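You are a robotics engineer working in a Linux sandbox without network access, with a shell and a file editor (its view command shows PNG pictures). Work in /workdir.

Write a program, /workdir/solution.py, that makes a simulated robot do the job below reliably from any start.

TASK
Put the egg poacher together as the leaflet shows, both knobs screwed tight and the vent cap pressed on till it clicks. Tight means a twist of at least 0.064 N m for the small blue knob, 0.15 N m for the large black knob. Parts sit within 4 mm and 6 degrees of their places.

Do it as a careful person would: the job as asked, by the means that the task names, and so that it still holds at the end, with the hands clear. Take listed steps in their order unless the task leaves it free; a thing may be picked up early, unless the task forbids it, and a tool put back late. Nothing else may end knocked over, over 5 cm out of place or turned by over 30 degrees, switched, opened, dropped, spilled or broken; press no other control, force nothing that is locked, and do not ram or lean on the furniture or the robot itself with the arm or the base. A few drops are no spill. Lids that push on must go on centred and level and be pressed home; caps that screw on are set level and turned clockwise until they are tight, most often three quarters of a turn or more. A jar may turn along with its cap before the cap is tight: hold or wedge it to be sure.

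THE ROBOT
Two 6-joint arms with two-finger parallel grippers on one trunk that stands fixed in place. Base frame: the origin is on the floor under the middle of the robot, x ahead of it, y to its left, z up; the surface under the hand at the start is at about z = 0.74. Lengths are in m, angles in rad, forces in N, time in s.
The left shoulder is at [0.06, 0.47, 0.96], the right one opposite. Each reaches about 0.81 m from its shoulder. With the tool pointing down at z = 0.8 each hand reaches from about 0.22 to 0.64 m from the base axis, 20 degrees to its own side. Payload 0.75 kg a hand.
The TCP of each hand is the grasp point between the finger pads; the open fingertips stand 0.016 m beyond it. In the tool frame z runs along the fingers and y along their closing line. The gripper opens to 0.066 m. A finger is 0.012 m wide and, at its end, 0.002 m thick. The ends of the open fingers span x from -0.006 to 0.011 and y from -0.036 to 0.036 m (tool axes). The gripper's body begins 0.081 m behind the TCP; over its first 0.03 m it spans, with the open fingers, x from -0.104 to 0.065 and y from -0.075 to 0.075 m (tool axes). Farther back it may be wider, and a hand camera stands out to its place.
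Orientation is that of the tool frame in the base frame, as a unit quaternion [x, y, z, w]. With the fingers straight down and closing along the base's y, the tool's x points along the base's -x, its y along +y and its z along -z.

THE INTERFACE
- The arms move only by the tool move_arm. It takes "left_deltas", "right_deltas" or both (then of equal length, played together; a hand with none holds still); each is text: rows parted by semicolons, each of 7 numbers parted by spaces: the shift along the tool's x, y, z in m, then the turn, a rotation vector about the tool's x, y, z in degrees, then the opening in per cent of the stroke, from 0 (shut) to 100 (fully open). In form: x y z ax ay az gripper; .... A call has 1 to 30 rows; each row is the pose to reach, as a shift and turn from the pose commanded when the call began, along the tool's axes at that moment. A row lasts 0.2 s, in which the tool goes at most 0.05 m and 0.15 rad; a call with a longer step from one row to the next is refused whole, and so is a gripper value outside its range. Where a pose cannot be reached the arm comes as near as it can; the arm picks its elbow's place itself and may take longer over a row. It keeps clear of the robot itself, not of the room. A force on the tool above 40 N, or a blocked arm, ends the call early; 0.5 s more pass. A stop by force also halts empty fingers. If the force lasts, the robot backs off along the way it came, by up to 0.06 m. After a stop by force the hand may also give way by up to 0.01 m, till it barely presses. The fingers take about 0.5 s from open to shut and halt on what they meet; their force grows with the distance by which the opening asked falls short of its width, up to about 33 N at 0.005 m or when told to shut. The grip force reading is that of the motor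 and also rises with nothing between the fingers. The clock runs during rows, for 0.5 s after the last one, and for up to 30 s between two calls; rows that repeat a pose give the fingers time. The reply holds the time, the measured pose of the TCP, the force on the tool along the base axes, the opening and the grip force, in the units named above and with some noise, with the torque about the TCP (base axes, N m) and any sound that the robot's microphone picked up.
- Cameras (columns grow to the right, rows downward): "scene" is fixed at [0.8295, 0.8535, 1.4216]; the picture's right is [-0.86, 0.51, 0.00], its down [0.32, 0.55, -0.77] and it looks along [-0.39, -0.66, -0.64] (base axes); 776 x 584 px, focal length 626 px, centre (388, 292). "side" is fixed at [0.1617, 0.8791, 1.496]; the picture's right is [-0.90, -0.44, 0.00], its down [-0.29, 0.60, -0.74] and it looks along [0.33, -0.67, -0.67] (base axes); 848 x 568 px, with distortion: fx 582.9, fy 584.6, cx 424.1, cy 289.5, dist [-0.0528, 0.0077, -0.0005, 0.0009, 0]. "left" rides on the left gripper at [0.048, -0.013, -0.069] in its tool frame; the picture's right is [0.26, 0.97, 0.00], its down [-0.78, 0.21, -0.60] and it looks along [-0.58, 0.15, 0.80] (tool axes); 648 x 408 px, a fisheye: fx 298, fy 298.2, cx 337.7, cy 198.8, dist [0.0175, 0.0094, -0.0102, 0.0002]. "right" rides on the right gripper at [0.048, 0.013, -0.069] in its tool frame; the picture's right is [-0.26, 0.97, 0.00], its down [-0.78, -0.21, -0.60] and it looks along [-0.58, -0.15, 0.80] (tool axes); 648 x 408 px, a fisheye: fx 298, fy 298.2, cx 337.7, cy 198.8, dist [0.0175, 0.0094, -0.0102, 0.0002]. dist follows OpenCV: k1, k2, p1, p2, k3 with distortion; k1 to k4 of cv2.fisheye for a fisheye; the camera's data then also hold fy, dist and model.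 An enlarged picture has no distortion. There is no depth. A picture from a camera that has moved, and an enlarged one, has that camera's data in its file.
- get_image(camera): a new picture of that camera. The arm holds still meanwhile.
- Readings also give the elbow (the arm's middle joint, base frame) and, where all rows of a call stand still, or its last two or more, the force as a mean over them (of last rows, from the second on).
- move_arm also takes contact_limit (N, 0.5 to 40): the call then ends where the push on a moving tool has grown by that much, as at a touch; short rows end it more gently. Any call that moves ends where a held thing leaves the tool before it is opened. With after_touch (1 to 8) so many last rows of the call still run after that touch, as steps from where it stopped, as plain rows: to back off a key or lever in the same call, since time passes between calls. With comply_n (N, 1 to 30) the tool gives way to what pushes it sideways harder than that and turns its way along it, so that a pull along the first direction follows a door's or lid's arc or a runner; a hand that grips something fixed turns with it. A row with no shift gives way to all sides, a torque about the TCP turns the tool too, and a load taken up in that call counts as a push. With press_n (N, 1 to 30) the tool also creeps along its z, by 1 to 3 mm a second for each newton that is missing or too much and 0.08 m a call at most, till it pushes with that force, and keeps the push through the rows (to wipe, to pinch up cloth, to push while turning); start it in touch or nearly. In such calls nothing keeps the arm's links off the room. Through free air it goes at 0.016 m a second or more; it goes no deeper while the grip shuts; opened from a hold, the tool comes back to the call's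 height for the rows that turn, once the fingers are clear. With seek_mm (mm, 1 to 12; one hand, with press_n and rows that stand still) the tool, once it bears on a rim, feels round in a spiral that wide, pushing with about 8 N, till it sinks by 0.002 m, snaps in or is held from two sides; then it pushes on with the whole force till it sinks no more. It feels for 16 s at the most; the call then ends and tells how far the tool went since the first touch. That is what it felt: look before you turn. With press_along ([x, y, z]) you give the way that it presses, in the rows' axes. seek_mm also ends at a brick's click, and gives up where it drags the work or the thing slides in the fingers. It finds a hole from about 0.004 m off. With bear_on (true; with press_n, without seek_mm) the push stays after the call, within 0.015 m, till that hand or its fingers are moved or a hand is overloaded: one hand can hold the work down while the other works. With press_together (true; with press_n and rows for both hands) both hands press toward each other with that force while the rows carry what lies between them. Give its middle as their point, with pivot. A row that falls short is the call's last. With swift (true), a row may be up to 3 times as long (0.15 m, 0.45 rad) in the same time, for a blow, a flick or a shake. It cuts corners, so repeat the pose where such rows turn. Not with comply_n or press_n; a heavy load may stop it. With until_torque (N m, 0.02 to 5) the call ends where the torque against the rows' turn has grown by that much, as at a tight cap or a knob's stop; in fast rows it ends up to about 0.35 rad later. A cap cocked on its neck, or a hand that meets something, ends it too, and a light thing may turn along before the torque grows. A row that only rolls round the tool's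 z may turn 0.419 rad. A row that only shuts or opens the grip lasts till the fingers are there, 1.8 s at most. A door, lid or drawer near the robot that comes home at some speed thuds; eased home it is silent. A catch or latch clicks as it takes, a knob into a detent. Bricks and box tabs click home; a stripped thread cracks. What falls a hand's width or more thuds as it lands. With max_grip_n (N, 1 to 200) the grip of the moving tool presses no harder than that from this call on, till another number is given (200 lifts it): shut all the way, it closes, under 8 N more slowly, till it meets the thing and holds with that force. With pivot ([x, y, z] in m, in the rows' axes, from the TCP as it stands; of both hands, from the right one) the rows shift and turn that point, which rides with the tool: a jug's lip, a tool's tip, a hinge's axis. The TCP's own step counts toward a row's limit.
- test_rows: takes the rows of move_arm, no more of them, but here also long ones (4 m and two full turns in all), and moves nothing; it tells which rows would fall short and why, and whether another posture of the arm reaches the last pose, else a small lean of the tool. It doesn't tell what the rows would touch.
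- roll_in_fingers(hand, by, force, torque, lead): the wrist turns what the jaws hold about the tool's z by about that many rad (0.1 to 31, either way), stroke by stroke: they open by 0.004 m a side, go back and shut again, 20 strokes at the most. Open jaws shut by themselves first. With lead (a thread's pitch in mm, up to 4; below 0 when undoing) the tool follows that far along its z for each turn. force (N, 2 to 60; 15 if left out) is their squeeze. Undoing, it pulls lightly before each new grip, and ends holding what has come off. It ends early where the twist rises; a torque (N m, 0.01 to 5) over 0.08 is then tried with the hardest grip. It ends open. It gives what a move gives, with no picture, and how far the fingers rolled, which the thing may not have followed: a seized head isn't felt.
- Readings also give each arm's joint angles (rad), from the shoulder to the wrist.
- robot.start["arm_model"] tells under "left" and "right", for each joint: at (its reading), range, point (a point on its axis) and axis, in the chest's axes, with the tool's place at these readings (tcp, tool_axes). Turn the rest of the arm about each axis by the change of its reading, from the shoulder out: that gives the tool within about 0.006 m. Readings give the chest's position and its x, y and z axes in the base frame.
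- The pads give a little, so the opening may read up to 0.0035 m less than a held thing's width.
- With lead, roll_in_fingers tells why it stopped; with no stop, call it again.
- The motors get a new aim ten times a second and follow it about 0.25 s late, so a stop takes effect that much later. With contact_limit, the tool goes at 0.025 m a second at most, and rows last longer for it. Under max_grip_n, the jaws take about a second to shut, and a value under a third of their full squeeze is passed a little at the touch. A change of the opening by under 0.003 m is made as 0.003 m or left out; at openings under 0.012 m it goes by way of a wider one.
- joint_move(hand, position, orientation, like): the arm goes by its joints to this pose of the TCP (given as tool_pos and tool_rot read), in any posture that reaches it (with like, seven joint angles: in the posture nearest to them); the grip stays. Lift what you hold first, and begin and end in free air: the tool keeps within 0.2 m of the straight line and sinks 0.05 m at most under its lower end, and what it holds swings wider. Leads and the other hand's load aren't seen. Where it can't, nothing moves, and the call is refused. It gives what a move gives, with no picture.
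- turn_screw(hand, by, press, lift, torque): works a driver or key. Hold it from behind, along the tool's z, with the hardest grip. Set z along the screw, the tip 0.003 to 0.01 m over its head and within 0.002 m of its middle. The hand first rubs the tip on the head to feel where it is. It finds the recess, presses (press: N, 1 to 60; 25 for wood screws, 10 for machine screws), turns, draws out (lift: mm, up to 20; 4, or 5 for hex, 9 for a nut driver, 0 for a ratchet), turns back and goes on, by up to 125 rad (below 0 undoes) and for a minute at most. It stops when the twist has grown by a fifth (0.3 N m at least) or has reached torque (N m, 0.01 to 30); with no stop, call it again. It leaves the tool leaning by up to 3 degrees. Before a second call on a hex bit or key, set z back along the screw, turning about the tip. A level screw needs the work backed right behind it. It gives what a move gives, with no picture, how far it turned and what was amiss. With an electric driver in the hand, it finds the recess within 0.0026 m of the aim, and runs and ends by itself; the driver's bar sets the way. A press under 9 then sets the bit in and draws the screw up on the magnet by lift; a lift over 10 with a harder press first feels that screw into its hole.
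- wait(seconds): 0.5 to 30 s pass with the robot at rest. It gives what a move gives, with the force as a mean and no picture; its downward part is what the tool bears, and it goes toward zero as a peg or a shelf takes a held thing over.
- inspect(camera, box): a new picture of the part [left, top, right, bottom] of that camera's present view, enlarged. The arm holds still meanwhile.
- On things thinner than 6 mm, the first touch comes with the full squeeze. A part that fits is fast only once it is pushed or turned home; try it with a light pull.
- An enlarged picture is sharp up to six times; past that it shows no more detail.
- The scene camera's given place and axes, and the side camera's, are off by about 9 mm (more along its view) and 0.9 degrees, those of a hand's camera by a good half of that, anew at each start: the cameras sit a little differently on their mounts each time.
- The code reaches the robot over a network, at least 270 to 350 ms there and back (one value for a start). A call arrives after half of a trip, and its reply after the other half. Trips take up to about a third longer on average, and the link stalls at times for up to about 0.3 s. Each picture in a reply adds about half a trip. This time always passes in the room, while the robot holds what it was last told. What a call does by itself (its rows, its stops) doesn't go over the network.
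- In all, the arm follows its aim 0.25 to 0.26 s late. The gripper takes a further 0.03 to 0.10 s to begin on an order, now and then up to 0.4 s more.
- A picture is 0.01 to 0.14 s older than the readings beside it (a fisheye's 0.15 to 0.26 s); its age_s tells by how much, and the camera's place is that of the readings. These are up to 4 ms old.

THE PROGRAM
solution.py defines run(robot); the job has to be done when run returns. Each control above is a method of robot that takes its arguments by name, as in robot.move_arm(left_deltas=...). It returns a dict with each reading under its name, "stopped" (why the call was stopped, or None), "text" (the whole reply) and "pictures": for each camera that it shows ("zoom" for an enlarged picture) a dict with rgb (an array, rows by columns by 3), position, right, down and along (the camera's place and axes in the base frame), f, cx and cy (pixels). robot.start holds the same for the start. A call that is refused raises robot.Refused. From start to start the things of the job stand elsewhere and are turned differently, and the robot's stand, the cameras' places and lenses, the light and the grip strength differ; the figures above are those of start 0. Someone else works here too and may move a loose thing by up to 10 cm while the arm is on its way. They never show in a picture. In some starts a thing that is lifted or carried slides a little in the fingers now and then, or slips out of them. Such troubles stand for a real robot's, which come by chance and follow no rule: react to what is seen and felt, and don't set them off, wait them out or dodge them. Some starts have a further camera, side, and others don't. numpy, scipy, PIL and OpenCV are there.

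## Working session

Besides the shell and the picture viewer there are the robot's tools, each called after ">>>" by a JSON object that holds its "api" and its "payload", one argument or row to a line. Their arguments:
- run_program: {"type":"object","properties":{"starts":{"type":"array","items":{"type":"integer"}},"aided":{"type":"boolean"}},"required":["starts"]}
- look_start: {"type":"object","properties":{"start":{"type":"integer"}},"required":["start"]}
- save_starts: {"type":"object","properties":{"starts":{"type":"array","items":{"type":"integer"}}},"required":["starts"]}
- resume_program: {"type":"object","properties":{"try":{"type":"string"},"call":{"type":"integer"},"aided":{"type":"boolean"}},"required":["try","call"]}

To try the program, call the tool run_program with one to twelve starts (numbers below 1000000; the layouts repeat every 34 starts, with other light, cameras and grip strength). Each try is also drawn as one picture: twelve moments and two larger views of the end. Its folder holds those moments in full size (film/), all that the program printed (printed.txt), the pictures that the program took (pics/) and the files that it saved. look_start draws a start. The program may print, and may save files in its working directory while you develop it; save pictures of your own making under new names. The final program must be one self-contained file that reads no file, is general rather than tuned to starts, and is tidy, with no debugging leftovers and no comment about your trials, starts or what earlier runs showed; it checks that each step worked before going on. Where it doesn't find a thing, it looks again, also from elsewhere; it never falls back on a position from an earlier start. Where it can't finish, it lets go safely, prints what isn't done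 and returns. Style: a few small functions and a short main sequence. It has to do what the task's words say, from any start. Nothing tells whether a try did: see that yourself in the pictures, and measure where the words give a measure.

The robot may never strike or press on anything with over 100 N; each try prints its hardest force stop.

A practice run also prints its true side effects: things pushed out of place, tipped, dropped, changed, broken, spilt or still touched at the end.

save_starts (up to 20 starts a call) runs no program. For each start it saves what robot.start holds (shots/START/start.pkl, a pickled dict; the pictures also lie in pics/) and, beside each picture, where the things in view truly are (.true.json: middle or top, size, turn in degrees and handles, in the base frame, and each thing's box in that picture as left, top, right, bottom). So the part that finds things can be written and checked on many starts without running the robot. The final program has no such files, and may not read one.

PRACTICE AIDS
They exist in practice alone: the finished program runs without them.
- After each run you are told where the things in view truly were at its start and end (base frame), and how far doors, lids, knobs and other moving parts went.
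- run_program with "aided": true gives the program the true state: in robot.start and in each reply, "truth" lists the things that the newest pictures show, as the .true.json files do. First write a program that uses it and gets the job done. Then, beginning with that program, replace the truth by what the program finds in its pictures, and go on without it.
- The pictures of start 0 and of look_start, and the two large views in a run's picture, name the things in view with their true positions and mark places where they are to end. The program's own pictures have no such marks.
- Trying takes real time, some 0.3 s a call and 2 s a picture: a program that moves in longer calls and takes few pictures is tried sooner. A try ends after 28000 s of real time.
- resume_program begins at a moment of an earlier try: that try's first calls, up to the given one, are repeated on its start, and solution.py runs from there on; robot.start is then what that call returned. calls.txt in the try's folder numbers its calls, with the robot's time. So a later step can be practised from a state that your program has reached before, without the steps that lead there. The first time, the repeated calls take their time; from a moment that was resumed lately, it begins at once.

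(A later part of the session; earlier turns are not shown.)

```bash
cd /workdir; cat src/a_*.py src/b_*.py
```

```text
"""Assemble the egg poacher as its leaflet shows.

The pan is drawn to where both hands can work upright. Every part is found and
steered by the hand cameras, which calibrate the arms on the large round parts.
Lengths are in m, except in the part tables, which are in mm.
"""
from dataclasses import dataclass

import cv2
import numpy as np
from scipy.ndimage import gaussian_filter1d, maximum_filter1d
from scipy.spatial import ConvexHull
from scipy.spatial.transform import Rotation

MM, DEG = 0.001, np.pi / 180
TABLE = 0.74
AREA = np.array([[0.17, -0.85], [0.83, 0.85]])
UP = np.array([0.0, 0.0, 1.0])
DOWN = np.diag([-1.0, 1.0, -1.0])
STROKE = 0.066

# Contrasts across an outline: weights of the steps in red, green and blue, and of the step's size.
METAL, RIM, BOSS, PALE = (1.6, 0, -1, 0), (1.6, 0, -1.6, 0), (3, -6, 3, 0.4), (0.1, 0.3, 0.7, 0)
DARK, BLACK = (-0.33, -0.33, -0.33, 0), (0.6, -0.3, -1.2, 0)
YELLOW, RED, BLUE = (0.6, 0.2, -0.8, 0), (0.9, -0.5, -0.4, 0), (-1.3, 0, 1.3, 0)


@dataclass(frozen=True, eq=False)
class Part:
    """A round part: rings of (radius, height), a colour contrast that marks it, and details.

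    Holes and discs are (x, y, radius, low, high, colour); lobes make an outline rough.
    """
    name: str
    rings: tuple
    colour: tuple
    height: float
    count: int = 1
    holes: tuple = ()
    discs: tuple = ()
    period: float = 0
    rough: float = 0

    @property
    def radius(self):
        return max(r for r, _ in self.rings) * MM

    @property
    def waist(self):
        return np.mean([z for r, z in self.rings if r * MM == self.radius]) * MM


CUP_HOLES = tuple((56 * np.cos(a), 56 * np.sin(a), 32, 0, 2.5, METAL) for a in np.arange(45, 360, 90) * DEG)
LID_BOSSES = ((0, 0, 7, 54, 54, BOSS), (56, 0, 10, 48.5, 48.5, BOSS))
PAN = Part("pan", ((104, 62),), RIM, 62, period=360 * DEG)
CARRIER = Part("carrier", ((98, 1), (98, 2.5)), METAL, 22.5, holes=CUP_HOLES, period=90 * DEG)
LID = Part("lid", ((104, 10.5),), RIM, 62, discs=LID_BOSSES, period=360 * DEG)
CUP = Part("cup", ((17, 0), (25, 8), (35, 26), (35, 29)), YELLOW, 49, count=4,
           holes=((0, 0, 28.4, 29, 29, PALE),), period=360 * DEG)
COLLAR = Part("collar", ((25, 0), (25, 7.3), (24.3, 8)), BLACK, 8)
BLUE_KNOB = Part("blue knob", ((8.5, 0), (11.6, 7), (11.6, 18.7), (9.8, 21)), BLUE, 21, rough=0.7)
BLACK_KNOB = Part("black knob", ((11, 0), (17.1, 14), (17.1, 26.5), (14.9, 29)), BLACK, 29, rough=0.8)
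CAP = Part("vent cap", ((9, 0), (9, 15), (6.8, 16.8)), RED, 17)
VENT = Part("vent", ((10, 42.5), (10, 48.5)), BOSS, 56.5, discs=((0, 0, 10, 48.5, 48.5, BOSS),), rough=0.7)
LARGE = (PAN, CARRIER, LID)
SMALL = (CUP, COLLAR, BLUE_KNOB, BLACK_KNOB, CAP)
TIPPY = (BLUE_KNOB, BLACK_KNOB, CAP)


class Failure(Exception):
    """A step that could not be done."""


# ---------------------------------------------------------------- geometry

def rot(vector):
    return cv2.Rodrigues(np.asarray(vector, float))[0]


def rotvec(matrix):
    return Rotation.from_matrix(matrix).as_rotvec()


def frame(position, axes=np.eye(3)):
    pose = np.eye(4)
    pose[:3, :3], pose[:3, 3] = axes, position
    return pose


def upright(xy, z, yaw=0.0):
    return frame([xy[0], xy[1], z], rot(yaw * UP))


def resting(part, xy, yaw, tilt):
    """The pose of a part on the table with its waist over `xy` and its axis tilted toward `yaw`."""
    lowest = min(z * np.cos(tilt) - r * np.sin(tilt) for r, z in part.rings) * MM
    return frame(np.r_[xy, TABLE - lowest] - heading(yaw) * np.sin(tilt) * part.waist, rot(yaw * UP) @ rot([0, tilt, 0]))


def lifted(pose, height):
    return frame(pose[:3, 3] + height * UP, pose[:3, :3])


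def backed(pose, distance):
    return pose @ frame(-distance * UP)


def inverse(pose):
    return frame(-pose[:3, :3].T @ pose[:3, 3], pose[:3, :3].T)


def apply(pose, points):
    return points @ pose[:3, :3].T + pose[:3, 3]


def nudged(pose, twist):
    return frame(pose[:3, 3] + twist[:3], rot(twist[3:]) @ pose[:3, :3])


def twist_between(pose, goal):
    return np.r_[goal[:3, 3] - pose[:3, 3], rotvec(goal[:3, :3] @ pose[:3, :3].T)]


def shift_matrix(lever):
    """Maps a twist to the same motion about a point that lies `lever` away."""
    matrix = np.eye(6)
    matrix[:3, 3:] = np.cross(lever, np.eye(3))
    return matrix


def heading(angle):
    return np.stack([np.cos(angle), np.sin(angle), 0 * angle], -1)


def bearing(vector):
    return np.arctan2(vector[1], vector[0])


def wrap(angle, period=2 * np.pi):
    return (angle + period / 2) % period - period / 2


def norm(vector):
    return np.linalg.norm(vector, axis=-1)


# ---------------------------------------------------------------- vision

YAWS = np.arange(0, 360, 3) * DEG


class View:
    """A hand-camera picture with its colours scaled so that the table is white."""

    def __init__(self, picture, white):
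        self.lens = picture
        self.rgb = cv2.GaussianBlur(picture["rgb"].astype(np.float32), (0, 0), 0.8) / white
        self.free = (cv2.blur(picture["rgb"], (5, 5)).max(2) > 8).astype(np.uint8)
        self.free = cv2.erode(self.free, np.ones((7, 7)), borderValue=0)
        self.camera = np.eye(4)
        self.spread = np.zeros((6, 6))

    def pixels(self, points):
        lens, ray = self.lens, apply(inverse(self.camera), points)
        off_axis = np.hypot(ray[..., 0], ray[..., 1]) + 1e-12
        angle = np.minimum(np.arctan2(off_axis, ray[..., 2]), 1.5)
        scale = angle * np.polyval([*lens["dist"][::-1], 1], angle ** 2) / off_axis
        return ray[..., :2] * scale[..., None] * [lens["f"], lens["fy"]] + [lens["cx"] - 0.5, lens["cy"] - 0.5]

    def sample(self, pixels, image=None):
        image = self.rgb if image is None else image
        return cv2.remap(image, pixels.astype(np.float32), None, cv2.INTER_LINEAR)

    def colours(self, points):
        """The colours at a table of points, and which of them show."""
        pixels = self.pixels(points)
        return self.sample(pixels), self.sample(pixels, self.free)

    def hide_part(self, part, pose):
        around = heading(np.arange(0, 360, 15) * DEG)
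        rings = (*part.rings, (part.rings[-1][0], part.height))
        self.hide(apply(pose, np.vstack([r * around + z * UP for r, z in rings]) * MM))

    def hide(self, points, margin=5):
        """Ignore the part of the picture that the hull of these points covers."""
        hull = cv2.convexHull(self.pixels(points).round().astype(np.int32))
        cv2.fillConvexPoly(self.free, hull, 0)
        cv2.polylines(self.free, [hull], True, 0, 2 * margin)


def circle_edges(rings, colour, eye, count, centre=(0, 0), hole=False):
    """Points, tangents and colours of the silhouette of stacked rings; the part lies to their left."""
    rings, centre = np.array(rings) * MM, np.r_[centre, 0] * MM
    out = heading(np.linspace(0, 2 * np.pi, count, endpoint=False))
    scale = eye[2] / (eye[2] - rings[:, 1])
    support = (rings[:, 0] + (out @ (centre - eye))[:, None]) * scale
    ring = rings[support.argmin(1) if hole else support.argmax(1)]
    points = centre + out * ring[:, :1] + UP * ring[:, 1:]
    return points, np.cross(UP, out) * (-1 if hole else 1), np.tile(colour, (count, 1))


def hull_edges(rings, colour, eye, count):
    """The same for stacked rings that are seen from the side or from below."""
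    points = np.vstack([r * heading(YAWS[::2]) + z * UP for r, z in rings]) * MM
    back, across = eye / norm(eye), np.linalg.svd(eye[None])[2][1]
    flat = (points - eye) @ np.c_[across, np.cross(back, across)] / ((eye - points) @ back)[:, None]
    corners = ConvexHull(flat).vertices
    corners = np.r_[corners, corners[0]]
    length = np.r_[0, np.cumsum(norm(np.diff(flat[corners], axis=0)))]
    border = np.transpose([np.interp(np.linspace(0, length[-1], 2 * count + 1), length, axis) for axis in points[corners].T])
    tangents = np.diff(border[::2], axis=0)
    return border[1::2], tangents / norm(tangents)[:, None], np.tile(colour, (count, 1))


def outline(part, view, pose, rings=True, details=True):
    """A part's edges as this view sees them, in the part's frame."""
    eye = apply(inverse(pose), view.camera[:3, 3])
    colour = DARK if part.colour is BLACK and pose[2, 3] > TABLE + 0.04 else part.colour
    silhouette = hull_edges if part in TIPPY and eye[2] < 0.5 * norm(eye) else circle_edges
    edges = [silhouette(part.rings, colour, eye, 120 if part in LARGE else 48)] * rings
    for x, y, r, low, high, colour in (part.holes + part.discs) * details:
        edges.append(circle_edges(((r, low), (r, high)), colour, eye, 28, (x, y), bool(part.holes)))
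    return [np.vstack(column) for column in zip(*edges)]


def edge_profiles(view, edges, pose, reach, grain=1.0):
    """Contrast across each edge point at offsets up to `reach` grains of so many px, and the offsets' Jacobian."""
    points, tangents = apply(pose, edges[0]), edges[1] @ pose[:3, :3].T
    at = view.pixels(points)
    along = view.pixels(points + 1e-5 * tangents) - at
    along /= norm(along)[:, None] + 1e-12
    normal = along[:, ::-1] * [-1, 1]
    slope = np.stack([((view.pixels(points + 1e-5 * axis) - at) * normal).sum(1) for axis in np.eye(3)], 1) / 1e-5
    jacobian = np.hstack([slope, np.cross(points - pose[:3, 3], slope)]) / grain
    line = at[:, None] + grain * np.arange(-reach - 1.5, reach + 1.6, 0.5)[:, None] * normal[:, None]
    rgb = np.mean([view.sample(line + grain * side * along[:, None]) for side in (-1.5, 0, 1.5)], 0)
    step = rgb[:, :-6] - rgb[:, 6:]
    contrast = (np.dstack([step, norm(step)]) * edges[2][:, None]).sum(2)
    free = view.sample(line, view.free)[:, 3:-3] > 0
    return contrast * free, jacobian, free[:, 2 * reach]


def search_twist(contrast, jacobian, start, spread, rng):
    """The twist within the prior that puts the most edge points on a contrast."""
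    reach = contrast.shape[1] // 2
    evidence = np.clip(contrast / 0.2, 0, 1)
    weight, rows = np.linalg.inv(spread), np.arange(len(jacobian))
    scatter = np.linalg.inv(weight + jacobian.T @ jacobian / len(rows) * (4 / reach) ** 2)
    best = np.zeros(6)
    for blur in reach * np.array([0.2, 0.14, 0.1, 0.07, 0.05, 0.03, 0.02]):
        table = gaussian_filter1d(maximum_filter1d(evidence, int(blur) + 1), blur / 2 + 0.5)
        table[:, [0, -1]] = 0
        trials = best + rng.standard_normal((600, 6)) @ np.linalg.cholesky(scatter).T
        column = np.clip(np.rint(2 * trials @ jacobian.T) + reach, 0, 2 * reach).astype(int)
        score = table[rows, column].sum(1) - ((trials + start) @ weight * (trials + start)).sum(1) / 2
        elite = trials[np.argsort(score)[-20:]]
        best, scatter = elite[-8:].mean(0), np.cov(elite.T) + 0.15 * scatter
    return best


@dataclass
class Fit:
    """Where a part was seen, how surely, and the share of its outline that showed and matched."""
    pose: np.ndarray
    spread: np.ndarray
    shown: float
    match: float
    distance: float

    @property
    def xy(self):
        return self.pose[:2, 3]

    @property
    def yaw(self):
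        return bearing(self.pose[:, 0])

    @property
    def quality(self):
        return self.match ** 2 * self.shown * 0.25 / max(self.distance, 0.25)


def fit_edges(view, model, guess, spread, reach, rough=0.0):
    """Fit model(pose) -> edges, which are true within `rough`, to the picture from a guess with this covariance."""
    pose, rng = guess, np.random.default_rng(0)
    grain = max(1, rough * view.lens["f"] / norm(guess[:3, 3] - view.camera[:3, 3]))
    reach = max(4, int(reach / grain))
    while reach > 3:
        contrast, jacobian, _ = edge_profiles(view, model(pose), pose, reach, grain)
        pose = nudged(pose, search_twist(contrast, jacobian, twist_between(guess, pose), spread, rng))
        reach //= 3
    weight, offsets = np.linalg.inv(spread), np.arange(-3, 3.1, 0.5)
    for softness in (1.5, 1.0, 0.7, 0.6):
        contrast, jacobian, shown = edge_profiles(view, model(pose), pose, 3, grain)
        peak = contrast[:, 1:-1].argmax(1) + 1
        before, top, after = (contrast[np.arange(len(peak)), peak + k] for k in (-1, 0, 1))
        miss = offsets[peak] + (after - before) / (4 * (2 * top - before - after) + 1e-9)
        found = (top > 0.05) & (top >= after) & (top >= before) & (before * after > 0)
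        miss = np.where(found, miss, 0)
        trust = found * np.clip(top / 0.15, 0, 1) / (1 + (miss / softness) ** 2) ** 2
        normal = jacobian.T * trust @ jacobian + weight
        pull = jacobian.T @ (trust * miss) - weight @ twist_between(guess, pose)
        pose = nudged(pose, np.linalg.solve(normal, pull))
    match = (trust * shown).sum() / (shown.sum() + 1e-9)
    return Fit(pose, np.linalg.inv(normal), shown.mean(), match, norm(pose[:3, 3] - view.camera[:3, 3]))


def fit_part(view, part, guess, slack, details=True):
    """Fit a part that stands level within about `slack` of the guess."""
    shift = shift_matrix(guess[:3, 3] - view.camera[:3, 3])
    spread = shift @ view.spread @ shift.T + np.diag([slack, slack, MM, 0.004, 0.004, 0.1]) ** 2
    blur = 2.5 * np.sqrt(slack ** 2 + spread[2, 2] / 2) * view.lens["f"] / norm(guess[:3, 3] - view.camera[:3, 3])
    return fit_edges(view, lambda pose: outline(part, view, pose, True, details), guess, spread, min(blur, 30), part.rough * MM)


def likeness(part, rgb):
    """How much each colour looks like the part (0 to 1)."""
    red, green, blue = np.moveaxis(np.log(rgb + 0.03), -1, 0)
    warmth, tint, light = red - blue, green - (red + blue) / 2, rgb.mean(-1)
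    metal = ((warmth + 0.02) / 0.08, (0.02 - tint) / 0.015)
    black = ((0.85 - light) / 0.3 + np.maximum(warmth, 0) / 0.2, (0.8 - abs(warmth)) / 0.3)
    tests = {
        PAN: metal, CARRIER: metal, COLLAR: black, BLACK_KNOB: black,
        CUP: ((green - blue) / 0.5, (warmth - 0.3) / 0.5),
        CAP: ((red - green - 0.1) / 0.5, -tint / 0.15),
        BLUE_KNOB: ((-warmth - 0.2) / 0.25, (light - 0.15) / 0.1),
        LID: ((tint + 0.012) / 0.02, (0.17 - abs(warmth - 0.18)) / 0.04)}
    return np.clip(np.minimum(*tests[part]), 0, 1)


def candidates(view, part, box, height):
    """Places in the box that a ring of the part's contrast surrounds."""
    cell = min(part.radius / 4, 4 * MM)
    span = int(1.5 * part.radius / cell)
    axes = [np.arange(low - span * cell, high + (span + 1) * cell, cell) for low, high in box.T]
    grid = np.stack(np.broadcast_arrays(*np.ix_(*axes), height + part.waist), -1)
    pixels = view.pixels(grid)
    level = view.rgb @ np.float32(METAL[:3]) * 4 if part in LARGE else likeness(part, view.rgb)
    slope = np.array(np.gradient(cv2.GaussianBlur(view.sample(pixels, level), (0, 0), 0.8)))
    slope *= cv2.erode(view.sample(pixels, view.free), np.ones((3, 3))) / (np.hypot(*slope) + 0.12)
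    offset = np.mgrid[-span:span + 1, -span:span + 1] * cell
    ring = np.exp(-((np.hypot(*offset) - part.radius) / (1.4 * cell)) ** 2)
    score = sum(cv2.filter2D(slope[k], -1, -offset[k] / part.radius * ring / ring.sum()) for k in (0, 1))
    score, grid = score[span:-span, span:-span], grid[span:-span, span:-span]
    peaks = (score == cv2.dilate(score, np.ones((span, span)))) & (score > 0.12) & (norm(grid - view.camera[:3, 3]) < 0.6)
    return grid[peaks][np.argsort(-score[peaks])][:part.count + 2, :2]


def filling(view, part, pose):
    """How well the colours inside the outline suit the part."""
    shares = (0.2, 0.93) if part is CARRIER else (0.5, 0.7)
    points = np.multiply.outer(shares, heading(np.arange(0, 360, 15) * DEG)) * part.radius + UP * part.waist
    rgb, free = view.colours(apply(pose, points))
    return (likeness(part, rgb) * free).sum() / (free.sum() + 1)


def spun(points):
    """The points at each of the trial yaws."""
    return np.array([points @ rot(-yaw * UP) for yaw in YAWS])


def detail_votes(view, part, origin):
    """For each yaw, how well the part's holes or discs lie on contrasts."""
    points, tangents, colours = outline(part, view, frame(origin), rings=False)
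    edges = np.vstack(spun(points)), np.vstack(spun(tangents)), np.tile(colours, (len(YAWS), 1))
    contrast, _, shown = edge_profiles(view, edges, frame(origin), 2)
    evidence = np.where(shown, np.clip(contrast.max(1) / 0.2, 0, 1) - 0.3, 0).reshape(len(YAWS), -1)
    return (evidence - np.median(evidence, 0)).mean(1) * 2


def handle_votes(view, origin):
    """For each yaw, how much the picture shows a grey bar, less blue than its sides, where the pan's handle would be."""
    axis = origin + spun(np.array([[x, 0, 40] for x in range(130, 240, 8)]) * MM)
    across = np.cross(heading(YAWS)[:, None], view.camera[:3, 3] - axis)
    across /= norm(across)[..., None]
    rgb, free = map(np.array, zip(*(view.colours(axis + offset * MM * across) for offset in (-5, 5, -19, 19))))
    blueness = np.log(rgb + 0.05) @ [-0.9, 0.3, 0.7]
    ridge = np.clip((blueness[2:] - blueness[:2]).min(0) / 0.08, -0.5, 1) - 0.25
    return (np.where(likeness(CUP, rgb[:2]).max(0) < 0.2, ridge, -0.5) * free.min(0)).mean(1)


def tab_votes(view, origin):
    """For each yaw, how well the picture suits a cup's tab there: steps at its sides, yellow beyond the flange."""
    eye = view.camera[:3, 3] - origin

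    def on_flange(spots):
        local = spun(np.array(spots) * MM)
        return eye + (local - eye) * (eye[2] - 29 * MM) / (eye[2] - local[..., 2:])

    profile = [(31.5, z) for z in range(30, 47, 4)] + [(30.5, 48), (32.5, 48)]
    sides = on_flange([[x, y, z] for y in (-9, 9) for x, z in profile])
    turn = max(norm(eye) / 6.3, 0.048) * UP
    (one, one_free), (other, other_free) = (view.colours(origin + sides @ rot(side * turn)) for side in (-1, 1))
    steps = np.clip(norm(one - other) / (0.075 * norm(one + other) + 0.02), 0, 1) - 0.25
    face = on_flange([[31.5, y, z] for y in np.arange(-7.5, 8, 2.5) for z in (39, 44, 48)])
    rgb, free = view.colours(origin + face)
    yellow = (norm(face[..., :2]) > 36.5 * MM) * (likeness(CUP, rgb) - 0.5)
    return (steps * one_free * other_free).mean(1) + (yellow * free).mean(1)


def vent_votes(view, origin):
    """For each yaw, how well the picture suits the lid's vent there: an even disc unlike the glass and its stub."""
    middle = origin + spun(np.array([[56, 0, 48.5]]) * MM)
    around = heading(np.arange(0, 360, 22.5) * DEG)
    stub = np.vstack([1.5 * around[::4] + z * UP for z in (1, 4, 7)])
    disc, disc_free = view.colours(middle + 7.5 * MM * around)
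    own = np.median(disc, 1, keepdims=True)

    def unlike(spots, usual):
        rgb, free = view.colours(middle + spots * MM)
        difference = norm((rgb - own) @ np.array([[0.2, -1.5, 1.2], [0.2, 3, 0], [0.2, -1.5, -1.2]]))
        return ((np.clip(difference / 0.15, 0, 1) - usual) * free).mean(1)

    glassy = np.clip(np.log(own[:, 0] + 0.03) @ [-0.5, 1, -0.5] / 0.03, -0.3, 1)
    votes = unlike(12.5 * around, 0.5) - unlike(7.5 * around, 0.2) + 0.6 * unlike(stub, 0.5) - (1 + glassy) / 2
    return maximum_filter1d((votes + detail_votes(view, LID, origin)) * disc_free.mean(1), 3, mode="wrap").clip(-0.1)


def yaw_votes(view, part, origin):
    if part is CARRIER:
        return detail_votes(view, part, origin)
    return {CUP: tab_votes, LID: vent_votes, PAN: handle_votes}[part](view, origin)


def elected(votes):
    """The yaw that the votes point to."""
    smooth = gaussian_filter1d(votes, 1.5, mode="wrap")
    near = abs(wrap(YAWS - YAWS[smooth.argmax()])) < 20 * DEG
    floor = 0.6 * smooth.max() + 0.4 * smooth[near].min()
    return bearing(near * np.maximum(smooth - floor, 0) @ heading(YAWS))


def end_vote(view, part, pose):
    """How well the end that faces the camera suits the pose (-1 to 1): the foot has a bore, the top has none."""
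    eye = apply(inverse(pose), view.camera[:3, 3])
    points = np.multiply.outer((1.5, 6.3), heading(YAWS[::10])) + UP * (part.height if eye[2] > 0 else 0)
    inner, outer = view.colours(apply(pose, points * MM))[0].mean((1, 2)) + 0.02
    return np.clip(abs(np.log(outer / inner)) / 0.15 - 1, -1, 1) * np.clip(-3 * eye[2] / norm(eye), -1, 1)


def find(view, part, box=AREA, height=TABLE, bare=True):
    """Well-matching fits of the part standing inside the box, best first. A bare part shows its own colour."""
    fits = []
    for xy in candidates(view, part, box, height):
        if bare and filling(view, part, upright(xy, height)) < 0.2:
            continue
        fit = fit_part(view, part, upright(xy, height), 8 * MM if part in LARGE else 4 * MM, part in SMALL)
        if part in (CARRIER, LID):
            yaw = elected(yaw_votes(view, part, fit.pose[:3, 3]))
            fit = fit_part(view, part, upright(fit.xy, height, yaw), 3 * MM)
        fresh = all(norm(fit.xy - other.xy) > part.radius for other in fits)
        if fresh and fit.match > 0.25 and fit.shown > 0.45 and (not bare or filling(view, part, fit.pose) + fit.match / 3 > 0.45):
            fits.append(fit)
    return sorted(fits, key=lambda fit: -fit.match)


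def find_large(view):
    """The pan, carrier and lid as far as this view shows them clearly."""
    found = {}
    fits = [(part, fit) for part in LARGE for fit in find(view, part)[:1] if fit.match > 0.4]
    for part, fit in sorted(fits, key=lambda pair: -pair[1].match):
        if all(norm(fit.xy - other.xy) > 0.16 for other in found.values()):
            found[part] = fit
    return found


def bare_table(view, points):
    """Which of these points show the table's own colour."""
    rgb, free = view.colours(points)
    red, green, blue = np.moveaxis(np.log(rgb + 0.03), -1, 0)
    return (abs(red - blue + 0.04) < 0.15) & (abs(green - (red + blue) / 2) < 0.04) & (green > -0.7) & (free > 0)


def finger_corners(opening, side, length):
    """A finger's cross-section at this distance behind its tip, in the tool frame."""
    tip = np.array([[-1.4, 0, 15.8], [8.4, 0, 15.8], [8.4, 1.9, 15.8], [-1.4, 1.9, 15.8]]) * MM
    taper = np.array([[-0.35, 0.093, -1], [0.2, 0.093, -1], [0.203, 0.425, -1], [-0.2, 0.425, -1]])
    return (tip + length * taper + [0, opening / 2, 0]) * [1, side, 1]


def finger_edges(opening):
    """The fingers' silhouette as the hand camera sees it."""
    points, tangents = [], []
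    for side in (-1, 1):
        tip, root = finger_corners(opening, side, 0), finger_corners(opening, side, 0.03)
        for start, end, count in ((root[0], tip[0], 14), (tip[0], tip[1], 8), (tip[2], root[2], 14)):
            points.append(np.linspace(start, end, count + 4)[2:-2])
            tangents.append(np.tile(side * (start - end) / norm(end - start), (count, 1)))
    return np.vstack(points), np.vstack(tangents), np.tile(DARK, (len(np.vstack(points)), 1))
```

```bash
cd /workdir; cat src/c_*.py src/d_*.py
```

```text
# ---------------------------------------------------------------- arms

JOINTS = [0, 1, 3, 4, 5, 6]
ROLL = 2.85
STIFFNESS = np.array([250, 250, 250, 100, 145, 25])
HOLD = np.array([0, -15, -4, 0, 0, 0]) * 1e-3  # the command's lead over the joints at the start and after a stop
ERROR_SIZE = np.array([15, 25, 35, 50, 50, 40, 0.7, 0.3, 0.5, 6, 6, 6, 2, 2, 3]) * 1e-3


class Arm:
    """One arm with its hand camera.

    `error` holds what the readings don't tell: six joint offsets, the camera's
    offset on its mount and a shift of the base. Poses are true poses throughout.
    """

    def __init__(self, robot, name):
        self.robot, self.name, start = robot, name, robot.start
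        model, picture = start["arm_model"][name], start["pictures"][name]
        self.zero, self.limits = np.array(model["at"])[JOINTS], np.array(model["range"])[JOINTS]
        self.pivots = np.array(model["point"])[JOINTS] + start["chest position"]
        self.axes = np.array(model["axis"])[JOINTS]
        self.axes /= norm(self.axes)[:, None]
        self.shoulder = self.pivots[1]
        self.rest = frame(np.add(model["tcp"], start["chest position"]), rot(rotvec(np.transpose(model["tool_axes"]))))
        self.stated_mount = self.mount = inverse(self.rest) @ camera_pose(picture)
        self.q, self.command, self.sag = self.zero.copy(), self.zero + HOLD, np.zeros(6)
        self.reading, self.asked, self.heard = start, STROKE, ""
        self.load, self.held = None, np.eye(4)
        self.clockwise = np.eye(6)[5] * np.sign(self.axes[5] @ self.rest[:3, 2])
        self.white = table_colour(picture["rgb"])
        self.error, self.sightings, self.landmarks, self.mount_match = np.zeros(15), [], {}, 0
        at_tool = np.c_[self.chain(self.q)[1][:3], np.zeros((3, 9))] / (6 * MM)
        self.prior = np.diag(ERROR_SIZE ** -2.0) + at_tool.T @ at_tool
        self.error_spread = np.linalg.inv(self.prior)
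        self.calibrate_mount(picture)

    def read(self, key):
        return np.array(self.reading[f"{self.name}_{key}"])

    # -- kinematics

    def chain(self, q):
        """The tool pose and its Jacobian at these joint angles."""
        motion, axes, pivots = np.eye(4), [], []
        for axis, pivot, angle in zip(self.axes, self.pivots, q - self.zero):
            axes.append(motion[:3, :3] @ axis)
            pivots.append(apply(motion, pivot))
            turn = rot(axis * angle)
            motion = motion @ frame(pivot - turn @ pivot, turn)
        pose = motion @ self.rest
        return pose, np.hstack([np.cross(axes, pose[:3, 3] - pivots), axes]).T

    def true_chain(self, q):
        pose, jacobian = self.chain(q + self.error[:6])
        pose[:3, 3] += self.error[12:]
        return pose, jacobian

    @property
    def tool(self):
        return self.true_chain(self.q)[0]

    def reach(self, q):
        return norm(self.chain(q)[0][:2, 3] - self.shoulder[:2])

    def play(self, q):
        """How far each joint's command can go to and fro before friction lets the joint follow."""
        return np.array([4, 82 * self.reach(q), 16, 5, 8, 8]) * 1e-3

    def holding(self, q):
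        """The command that bears the arm's weight at these joint angles, in the middle of the play."""
        return q + np.array([0, -40 * self.reach(q), -8, 0, 0, 0]) * 1e-3 + self.sag

    def solve(self, goal, q=None, spare=0.2):
        """Joint angles for a tool pose, or None where it is out of reach with so much bend to spare."""
        if norm(backed(goal, 0.2)[:3, 3] - self.shoulder) > 0.62:
            return None
        if q is None:
            swing = -bearing(goal[:3, 3] - self.shoulder)
            q = np.array([swing, 0.7, 1.3, 0, 1.1, wrap(swing + bearing(-goal[:3, 0]))])
        for _ in range(20):
            pose, jacobian = self.true_chain(q)
            miss = twist_between(pose, goal)
            if abs(miss).max() < 1e-5:
                q = np.r_[q[:5], np.clip(wrap(q[5]), -3, 3)]
                inside = (q > self.limits[:, 0] + 0.03) & (q < self.limits[:, 1] - 0.03)
                return q if inside.all() and q[2] > 0.1 + spare and q[4] > 0.05 + spare / 2 else None
            step = np.linalg.solve(jacobian.T @ jacobian + 1e-7 * np.eye(6), jacobian.T @ miss)
            q = q + step * min(1, 0.4 / abs(step).max())
        return None

    def solve_all(self, goals):
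        """Joint angles for all these poses, or None unless there is room for corrections at each."""
        joints = []
        for goal in goals:
            joints.append(self.solve(goal))
            if joints[-1] is None or abs(joints[-1][5]) > ROLL:
                return None
        return np.array(joints)

    def must_solve(self, goal, q=None):
        q = self.solve(goal, q, spare=0)
        if q is None:
            raise Failure(f"a pose is out of the {self.name} arm's reach")
        return q

    def leaning(self, point, yaw, lean):
        """The tool pose at a point: camera looking toward `yaw`, fingers leaning away from the shoulder."""
        across = np.cross(heading(bearing(point - self.shoulder)), UP)
        return frame(point, rot(across * lean) @ rot(yaw * UP) @ DOWN)

    def reaching(self, point, yaw):
        """The most upright reachable pose at a point."""
        for lean in np.arange(0, 55, 3) * DEG:
            pose = self.leaning(point, yaw, lean)
            if self.solve(pose) is not None:
                return pose
        raise Failure(f"a place is out of the {self.name} arm's reach")

    # -- motion

    def send(self, commands, opening=None, **options):
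        """Play joint commands as rows and take in the reply."""
        self.asked = self.asked if opening is None else opening
        origin = inverse(self.chain(self.command)[0])
        poses = [origin @ self.chain(command)[0] for command in commands]
        rows = [np.r_[pose[:3, 3], rotvec(pose[:3, :3]) / DEG, 100 * self.asked / STROKE] for pose in poses]
        steps = np.array([twist_between(a, b) for a, b in zip([np.eye(4)] + poses, poses)])
        if norm(steps[:, :3]).max() > 0.048 or norm(steps[:, 3:]).max() > 0.145:
            options["swift"] = True
        options[f"{self.name}_deltas"] = ";".join(" ".join(f"{value:.5f}" for value in row) for row in rows)
        try:
            reply = self.robot.move_arm(**options)
        except self.robot.Refused as refusal:
            raise Failure(f"a move was refused ({refusal})") from refusal
        self.command = commands[-1].copy()
        self.take_in(reply)

    def take_in(self, reply):
        self.reading, self.heard = reply, self.heard + reply.get("heard", "")
        q = self.read("joint angles")[JOINTS]
        pose, jacobian = self.chain(q)
        gain = np.linalg.solve(jacobian[:3] @ jacobian[:3].T + 0.03 * np.eye(3), jacobian[:3]).T
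        self.q = q + gain @ (self.read("tool_pos") - pose[:3, 3])
        if reply["stopped"] or "out of reach" in reply["text"]:
            self.command = self.q + HOLD

    def follow(self, path, opening=None, learn=0.03):
        """Run a joint path, leading each joint by its play; correct the sag by up to `learn` from the result."""
        for first in range(0, len(path), 30):
            rows = path[first:first + 30]
            half, before, commands = self.play(rows[-1]) / 2, self.q, []
            lead = np.clip(self.command - self.holding(self.q), -half, half)
            for previous, q in zip([self.q] + rows, rows):
                lead = np.where(abs(q - previous) > 3e-4, np.sign(q - previous) * half, lead)
                commands.append(self.holding(q) + lead)
            self.send(commands, opening)
            if self.reading["stopped"]:
                raise Failure(f"the {self.name} arm was stopped: {self.reading['stopped']}")
            lag = self.command - self.holding(self.q)
            sliding = (abs(self.q - before) > 2e-3) & (abs(lead) >= half)
            self.sag = self.sag + np.clip(lag - np.where(sliding, lead, np.clip(lag, -half, half)), -learn, learn)

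    def move(self, *goals, opening=None, speed=1.0):
        """Go through these tool poses in straight lines, more gently with a load."""
        shift, turn = np.multiply((0.032, 0.09) if self.load else (0.045, 0.25), speed)
        path = [self.q]
        for goal in goals:
            start, end = path[-1], self.must_solve(goal)
            origin, jacobian = self.true_chain(start)
            swing = max(abs(end - start).max(), norm(jacobian[3:] @ (end - start)))
            size = max(norm(goal[:3, 3] - origin[:3, 3]) / shift, swing / turn)
            for t in np.linspace(0, 1, int(size + 2.5) + 1)[1:]:
                share = t * t * (2.5 - 1.5 * t) if size > 2 else t * (2 - t)
                q = start + share * (end - start)
                on_line = frame(origin[:3, 3] + share * (goal[:3, 3] - origin[:3, 3]), self.true_chain(q)[0][:3, :3])
                exact = self.solve(on_line, q)
                path.append(q if exact is None else exact)
        self.follow(path[1:], opening)

    def raised(self, pose, height):
        """The pose lifted to this height, and drawn in toward the shoulder if need be."""
        pose = lifted(pose, max(0, height - pose[2, 3]))
        inward = -heading(bearing(pose[:3, 3] - self.shoulder))
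        for distance in np.cumsum(np.arange(30)) * MM:
            drawn = frame(pose[:3, 3] + distance * inward, pose[:3, :3])
            if self.solve(drawn) is not None:
                return drawn
        return pose

    def travel(self, goal, height=TABLE + 0.17, opening=None):
        """Go to a pose by way of a safe height."""
        far = norm(goal[:2, 3] - self.tool[:2, 3]) > 0.01
        ends = [self.raised(pose, height) for pose in (self.tool, goal) if far and pose[2, 3] < height - 0.01]
        self.move(*ends, goal, opening=opening)

    def trim(self, goal, learn=0.005):
        """A short, exact move that leaves elbow and forearm still where they are nearly right."""
        q = self.solve(goal, self.q, spare=0)
        q = self.q.copy() if q is None else q
        still = [j for j in (2, 3) if abs(q[j] - self.q[j]) < 0.016]
        q[still] = self.q[still]
        pose, jacobian = self.true_chain(q)
        slope, miss = jacobian[np.ix_([0, 1, 2, 5], [0, 1, 4, 5])], twist_between(pose, goal)[[0, 1, 2, 5]]
        q[[0, 1, 4, 5]] += np.linalg.solve(slope.T @ slope + 5e-4 * np.eye(4), slope.T @ miss)
        self.follow([self.q + share * (q - self.q) for share in (0.6, 0.9, 1, 1)], learn=learn)

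    def settle(self, goal, tolerance=MM):
        """Trim until the tool is there. If it doesn't get there, what holds it back is not taken for sag."""
        sag = self.sag
        for _ in range(4):
            miss = twist_between(self.tool, goal)
            if norm(miss[:3] * [1, 1, 0.5]) < tolerance and norm(miss[3:]) < 1.5 * DEG:
                return
            (self.trim if norm(miss[:3]) < 0.04 and norm(miss[3:]) < 8 * DEG else self.move)(goal)
        self.sag = (sag + self.sag) / 2

    def grip(self, opening):
        self.send([self.command], opening)
        return float(self.read("opening"))

    def glide(self, change, rows, **options):
        """Change the joint command evenly; True if it ran without a stop."""
        self.send([self.command + change * share for share in np.linspace(0, 1, rows + 1)[1:]], **options)
        return not self.reading["stopped"]

    def roll(self, angle, **options):
        """Turn the hand clockwise by this angle, or as far as it goes; True if it ran without a stop."""
        now = self.q @ self.clockwise
        return self.glide(self.clockwise * (np.clip(now + angle, -ROLL, ROLL) - now), 30, **options)

    def bear(self, newtons):
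        """Make the soft arm press straight down with about this force; with none, its joints rest where they are."""
        push = self.true_chain(self.q)[1][2] * -newtons / STIFFNESS
        push[1] += np.sign(push[1]) * self.play(self.q)[1] / 2
        self.glide(self.holding(self.q) + push - self.command, 2 + int(newtons / 5))

    def stir(self, middle, width):
        """Feel round in a widening spiral about this shift, by waist and wrist alone, and end in its middle."""
        spiral = heading(np.linspace(0, 7 * np.pi, 30))[:, :2] * np.r_[0, np.linspace(0.4, 1, 27), 0.3, 0][:, None] * width
        changes = np.zeros((30, 6))
        changes[:, [0, 4]] = np.linalg.solve(self.true_chain(self.q)[1][:2, [0, 4]], (middle + spiral).T).T
        self.send(self.command + changes + np.sign(np.diff(changes, axis=0, prepend=0)) * self.play(self.q) / 2)

    # -- camera and calibration

    def camera(self, q):
        """The true camera pose and its Jacobian with respect to `error`."""
        tool, jacobian = self.true_chain(q)
        pose = tool @ nudged(np.eye(4), self.error[6:12]) @ self.mount
        at_tool = np.hstack([jacobian, np.kron(np.eye(2), tool[:3, :3]), np.eye(6, 3)])
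        return pose, shift_matrix(pose[:3, 3] - tool[:3, 3]) @ at_tool

    def look(self):
        picture = self.robot.get_image(camera=self.name)["pictures"][self.name]
        if self.mount_match < 0.7 and not self.load:
            self.calibrate_mount(picture)
        return self.view_of(picture)

    def view_of(self, picture):
        pose, jacobian = self.chain(self.q)
        self.q = self.q + np.linalg.solve(jacobian, twist_between(pose, camera_pose(picture) @ inverse(self.stated_mount)))
        view = View(picture, self.white)
        view.q, view.opening = self.q, float(self.read("opening"))
        self.place_view(view)
        for side in (-1, 1):
            corners = [finger_corners(view.opening, side, length) for length in (*np.arange(0, 0.09, 0.01), 0.11)]
            view.hide(apply(self.tool, np.vstack(corners)), 3)
        return view

    def place_view(self, view):
        view.camera, jacobian = self.camera(view.q)
        view.spread = jacobian @ self.error_spread @ jacobian.T + np.diag([MM] * 3 + [0.004] * 3) ** 2

    def calibrate_mount(self, picture):
        """Find the camera's true place on the hand from the fingers' silhouette."""
        guess = inverse(self.stated_mount)
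        shift = shift_matrix(guess[:3, 3])
        spread = shift @ np.diag([3.5 * MM, 3.5 * MM, 7 * MM, 0.008, 0.008, 0.008]) ** 2 @ shift.T
        edges = finger_edges(float(self.read("opening")))
        fit = fit_edges(View(picture, self.white), lambda _: edges, guess, spread, 45)
        if fit.match > self.mount_match:
            self.mount, self.mount_match = inverse(fit.pose), fit.match

    def note(self, view, fit, landmark, height):
        """Keep the sighting of a level part at a known height."""
        spread = fit.spread[:5, :5] * 4 + np.diag([1.2 * MM, 1.2 * MM, 0.8 * MM, 0.004, 0.004]) ** 2
        self.sightings.append((view.q, inverse(view.camera) @ fit.pose, np.linalg.inv(spread), landmark, height))

    def calibrate(self):
        """Estimate `error` anew from all the sightings."""
        places = {}
        for _ in range(6):
            terms = []
            for q, seen, weight, mark, z in self.sightings:
                camera, jacobian = self.camera(q)
                pose = camera @ seen
                miss = np.r_[pose[:3, 3] - [*places.setdefault(mark, pose[:2, 3]), z], np.cross(UP, pose[:3, 2])[:2]]
                terms.append((mark, miss, (shift_matrix(pose[:3, 3] - camera[:3, 3]) @ jacobian)[:5], weight))
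            marks = list(places)
            normal = np.eye(15 + 2 * len(marks))
            normal[:15, :15] = self.prior
            pull = np.r_[-self.prior @ self.error, np.zeros(2 * len(marks))]
            for mark, miss, jacobian, weight in terms:
                full = np.c_[jacobian, -np.kron([other == mark for other in marks], np.eye(5, 2))]
                weight = weight / (1 + miss @ weight @ miss / 15)
                normal += full.T @ weight @ full
                pull -= full.T @ weight @ miss
            step = np.linalg.solve(normal, pull)
            self.error = self.error + step[:15]
            places = {mark: places[mark] + shift for mark, shift in zip(marks, step[15:].reshape(-1, 2))}
        self.error_spread, self.landmarks = np.linalg.inv(normal)[:15, :15], places


def camera_pose(picture):
    return frame(picture["position"], rot(rotvec(np.transpose([picture[key] for key in ("right", "down", "along")]))))


def table_colour(rgb):
    colours = cv2.blur(rgb, (5, 5))[::4, ::4].reshape(-1, 3).astype(np.float32) + 1
    warmth = np.log(colours[:, 0] / colours[:, 2])
    bluish = (warmth < np.percentile(warmth, 25)) & (colours[:, 1] > 60)
    near = abs(warmth - np.median(warmth[bluish]) - 0.02) < 0.07
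    return np.median(colours[near & (colours[:, 1] > 60)], 0)


# ---------------------------------------------------------------- the things on the table

SURVEY = ((0.33, 0.36, 0), (0.28, 0.10, 0), (0.44, 0.15, -20), (0.50, 0.30, -70),
          (0.54, 0.30, 20), (0.45, 0.35, 90), (0.52, 0.50, 20))
PARKING = (0.33, 0.45, 0)


@dataclass(eq=False)
class Thing:
    """A part as last seen. `moves` counts its moves, for it is a landmark only while it stays put."""
    part: Part
    pose: np.ndarray
    level: float = TABLE
    votes: np.ndarray = 0.0
    moves: int = 0
    fitted: bool = False

    @property
    def xy(self):
        return self.pose[:2, 3]

    @property
    def yaw(self):
        return bearing(self.pose[:, 0])

    @property
    def top(self):
        return self.level + self.part.height * MM

    @property
    def aloft(self):
        return self.level > TABLE + 0.01

    @property
    def tumbled(self):
        return self.pose[2, 2] < 0.7

    @property
    def landmark(self):
        return self.part.name, self.moves

    @property
    def footprint(self):
        """Upright cylinders (x, y, radius, top) that enclose it."""
        handle = [[*apply(self.pose, np.array([r * MM, 0, 0]))[:2], 0.016, self.top] for r in range(115, 240, 15)]
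        return np.array([[*self.xy, self.part.radius, self.top]] + handle * (self.part is PAN))

    def moved_to(self, xy, level, yaw):
        """Expect it at a new place, and turned about like this."""
        self.pose, self.level, self.moves = upright(xy, level, yaw), level, self.moves + 1
        self.votes = 0.02 * np.cos(YAWS - yaw) ** 15 - 0.25 * (abs(wrap(YAWS - yaw)) > 30 * DEG)

    def vote(self, view):
        """Let a view have its say on which way the thing is turned."""
        if self.part.period:
            nearness = min(1, 0.25 / norm(self.pose[:3, 3] - view.camera[:3, 3]))
            self.votes = self.votes + yaw_votes(view, self.part, self.pose[:3, 3]) * nearness ** 2
            if self.votes.max() > 0.06:
                self.pose = upright(self.xy, self.pose[2, 3], elected(self.votes))

    def update(self, view, fit):
        self.pose = fit.pose if self.tumbled else upright(fit.xy, fit.pose[2, 3], self.yaw)
        self.vote(view)
        if self.part is CARRIER and abs(wrap(fit.yaw - self.yaw, CARRIER.period)) < 3 * DEG:
            self.pose = upright(fit.xy, fit.pose[2, 3], fit.yaw)


def gap(cylinders, others):
    """The least free distance between two sets of footprints."""
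    return (norm(cylinders[:, None, :2] - others[:, :2]) - cylinders[:, 2:3] - others[:, 2]).min()


def swept(cylinders, shift):
    """The footprints that these pass through on a straight shift."""
    return np.vstack([cylinders + np.r_[share * shift, 0, 0] for share in np.linspace(0, 1, 21)])


class Bench:
    """Both arms and all the parts. `busy` is the arm over the table, `witness` the one that last saw the pan."""

    def __init__(self, robot):
        self.left, self.right = self.arms = Arm(robot, "left"), Arm(robot, "right")
        self.things, self.busy, self.witness = [], None, None
        self.places, self.room, self.reserved = np.zeros((0, 2)), np.zeros(0), np.zeros((0, 4))

    def __getitem__(self, part):
        return next(thing for thing in self.things if thing.part is part)

    @property
    def stack(self):
        return [thing for thing in self.things if thing.fitted]

    def footprints(self, *spared):
        return np.vstack([thing.footprint for thing in self.things if thing not in spared])

    def use(self, arm):
        """Park the other arm, so that this one has the table to itself."""
        if self.busy not in (None, arm):
            self.busy.travel(overlook(self.busy, *PARKING), opening=STROKE)
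        self.busy = arm
        return arm


def overlook(arm, x, y, yaw):
    side = np.sign(arm.shoulder[1])
    return frame([x, side * y, TABLE + 0.26], rot(side * yaw * DEG * UP) @ rot([0, 10 * DEG, 0]) @ DOWN)


def sweep(bench, arm, turn):
    """Pictures of this arm's half of the table."""
    views = []
    for x, y, yaw in SURVEY:
        bench.use(arm).travel(overlook(arm, x, y, yaw + turn), opening=STROKE)
        views.append(arm.look())
    return views


def calibrate_on(arm, views):
    for _ in range(2):
        arm.sightings = []
        for view in views:
            for part, fit in find_large(view).items():
                arm.note(view, fit, (part.name, 0), TABLE)
        arm.calibrate()
        for view in views:
            arm.place_view(view)


def identify(views, parts, known=()):
    """Things for these parts, at the places that most views agree on and that nothing else claims."""
    claims, things = [], []
    for part in set(parts):
        seen = [(view, fit) for view in views for fit in find(view, part)]
        for _, first in seen:
            near = [(view, fit) for view, fit in seen if norm(fit.xy - first.xy) < 0.025]
            claims.append((sum(fit.quality for _, fit in near), part, near))
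    for _, part, near in sorted(claims, key=lambda claim: -claim[0]):
        thing = Thing(part, np.eye(4))
        for view, fit in sorted(near, key=lambda pair: pair[1].quality):
            thing.update(view, fit)
        wanted = sum(other.part is part for other in things) < parts.count(part)
        if wanted and all(gap(thing.footprint[:1], other.footprint) > -0.02 for other in (*known, *things)):
            things.append(thing)
    return things


def map_table(views, things):
    """Places on the table and how far each lies from its edge or from anything unknown."""
    grid = np.stack(np.broadcast_arrays(*np.ix_(*(np.arange(*span, 0.01) for span in AREA.T)), TABLE), -1)
    table = sum(bare_table(view, grid) for view in views) > 0
    for x, y, radius, _ in np.vstack([thing.footprint for thing in things]):
        table |= norm(grid[..., :2] - [x, y]) < radius + 0.02
    table = cv2.morphologyEx(np.pad(table.astype(np.uint8), 3), cv2.MORPH_CLOSE, np.ones((3, 3)))
    room = cv2.distanceTransform(table, cv2.DIST_L2, 5)[3:-3, 3:-3] * 0.01
    return grid[..., :2].reshape(-1, 2), room.ravel()


def survey(bench):
    """Calibrate both arms and find every part, looking from new stations until none is missing."""
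    parts = [part for part in LARGE + SMALL for _ in range(part.count)]
    views = {arm: [] for arm in bench.arms}
    for turn in (0, 30, -30):
        for arm in bench.arms:
            views[arm] += sweep(bench, arm, turn)
            calibrate_on(arm, views[arm])
        bench.things = identify(sum(views.values(), []), parts)
        if len(bench.things) == len(parts):
            bench.places, bench.room = map_table(sum(views.values(), []), bench.things)
            return
    raise Failure("not all the parts are in sight")


def vicinity(thing, slack):
    return thing.xy + np.array([[-slack], [slack]])


def unclaimed(bench, thing, xy):
    """Whether no other thing that looks like this one is known to stand here."""
    part = thing.part
    return all(norm(xy - other.xy) > max(part.radius, 0.025) for other in bench.things if norm(other.xy - thing.xy) > 0.02
               and (other.part.colour is part.colour or {part, other.part} <= set(LARGE)))


def sight(bench, arm, thing, view, slack, least=0.15):
    """Update a thing from a view in which it stands within `slack` of where it was; False if too little shows."""
    part, far = thing.part, slack > 0.01
    guess = thing.pose if thing.tumbled else upright(thing.xy, thing.level, thing.yaw)
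    fit = fit_part(view, part, guess, min(slack, 6 * MM))
    fits = [fit] if fit.match > (0.45 if far else 0.2) and fit.shown > (0.45 if far else least) else []
    if far:
        found = find(view, part, vicinity(thing, slack), thing.level, bare=not (thing.fitted or thing.aloft))
        fits += [fit for fit in found if unclaimed(bench, thing, fit.xy)]
    if not fits:
        return False
    fit = max(fits, key=lambda fit: fit.match - norm(fit.xy - thing.xy))
    if norm(fit.xy - thing.xy) > 0.02:
        thing.moved_to(fit.xy, thing.level, thing.yaw)
    if part in LARGE and fit.match > 0.4 and not (part is LID and thing.aloft):
        seen = inverse(view.camera) @ fit.pose
        arm.note(view, fit, thing.landmark, thing.level)
        arm.calibrate()
        arm.place_view(view)
        fit.pose = view.camera @ seen
    thing.update(view, fit)
    return True


def must_see(bench, arm, thing, view, slack):
    yaw = thing.yaw
    seen = sight(bench, arm, thing, view, slack)
    if not seen or (thing.part in (PAN, CUP) and abs(wrap(thing.yaw - yaw)) > 25 * DEG):
        raise Failure(f"the {thing.part.name} is not as it was")


def shift_stack(bench, shift, spared=None):
    for thing in bench.stack:
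        if thing is not spared:
            thing.pose = frame(thing.pose[:3, 3] + np.r_[shift, 0], thing.pose[:3, :3])


def sight_stack(bench, arm, view, slack):
    """Update all that is fitted from the rim of the pan or the lid, then from the collar; False if neither shows."""
    rim, collar = bench[LID if bench[LID].fitted else PAN], bench[COLLAR]
    for thing in bench.stack:
        if thing.part in SMALL and thing.top > rim.top:
            view.hide_part(thing.part, thing.pose)
    seen = False
    for mark, within, least in [(rim, slack, 0.15)] + [(collar, 2 * MM, 0.35)] * collar.fitted:
        before = mark.xy
        if sight(bench, arm, mark, view, within, least):
            shift_stack(bench, mark.xy - before, spared=mark)
            bench.witness, seen = arm, True
    return seen


def inspect_stack(bench, arm, turn=0):
    """Find the pan anew from above, looking along its handle or swung round by `turn` degrees."""
    pan = bench[PAN]
    yaw = pan.yaw + turn * DEG
    point = np.r_[pan.xy, TABLE + 0.23] - 0.05 * heading(yaw)
    bench.use(arm).travel(arm.raised(arm.reaching(point, yaw), 0), TABLE + 0.21, STROKE)
    view = arm.look()
    if not (sight_stack(bench, arm, view, 6 * MM) or sight_stack(bench, arm, view, 0.13)):
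        raise Failure("the pan is not where it was")
    if bench[LID].fitted:
        pan.vote(view)
    return view


def look_at(bench, arm, thing, turn):
    """A view of a thing from above, with the camera swung round it by `turn` degrees."""
    yaw = bearing(thing.pose[:3, 3] - arm.shoulder) + turn * DEG
    point = np.r_[thing.xy, thing.level + (0.17 if thing.part in LARGE else 0.13)] - 0.02 * heading(yaw)
    bench.use(arm).travel(arm.raised(arm.leaning(point, yaw, 0), 0), max(point[2], TABLE + 0.17), STROKE)
    return arm.look()


def see_posture(bench, thing, views):
    """See whether a small thing stands, lies or is upside down; False if it isn't near where it was."""
    part, poses, votes = thing.part, [], 0
    attitudes = [(0, 0), (0, np.pi)] + [(yaw, np.pi / 2) for yaw in YAWS[::5]]
    for view in views:
        for xy in candidates(view, part, vicinity(thing, 0.13), TABLE):
            fits = [fit_part(view, part, resting(part, xy, *attitude), 4 * MM) for attitude in attitudes]
            clear = max(fit.match * fit.shown for fit in fits) > 0.35 and filling(view, part, upright(xy, TABLE)) > 0.2
            if clear and unclaimed(bench, thing, xy):
                thing.moved_to(xy, TABLE, 0)
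                poses = [fit.pose for fit in fits]
                votes += np.array([fit.match * (1 + 0.4 * end_vote(view, part, fit.pose)) for fit in fits])
                break
    if poses:
        thing.pose = poses[np.argmax(votes)]
    return bool(poses)


def examine(bench, thing):
    """Look for a loose thing from three sides near where it was; False if it isn't there."""
    arm = min(bench.arms, key=lambda arm: norm(thing.xy - arm.shoulder[:2]))
    views = (look_at(bench, arm, thing, turn) for turn in (0, 70, -70))
    if thing.part in TIPPY and not thing.aloft:
        return see_posture(bench, thing, views)
    return sum(sight(bench, arm, thing, view, 0.13) for view in views) > 0


def search(bench, thing):
    """Find a loose thing anew: near where it was, and all over the table if it isn't there or may have fallen."""
    if not thing.aloft and examine(bench, thing):
        return
    views = [view for arm in bench.arms for view in sweep(bench, arm, 15)]
    found = identify(views, [thing.part], [other for other in bench.things if other is not thing])
    for place in [(guess.xy, guess.level, guess.yaw) for guess in (*found, thing)]:
        thing.moved_to(*place)
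        if examine(bench, thing):
            return
    raise Failure(f"the {thing.part.name} is nowhere in sight")
```

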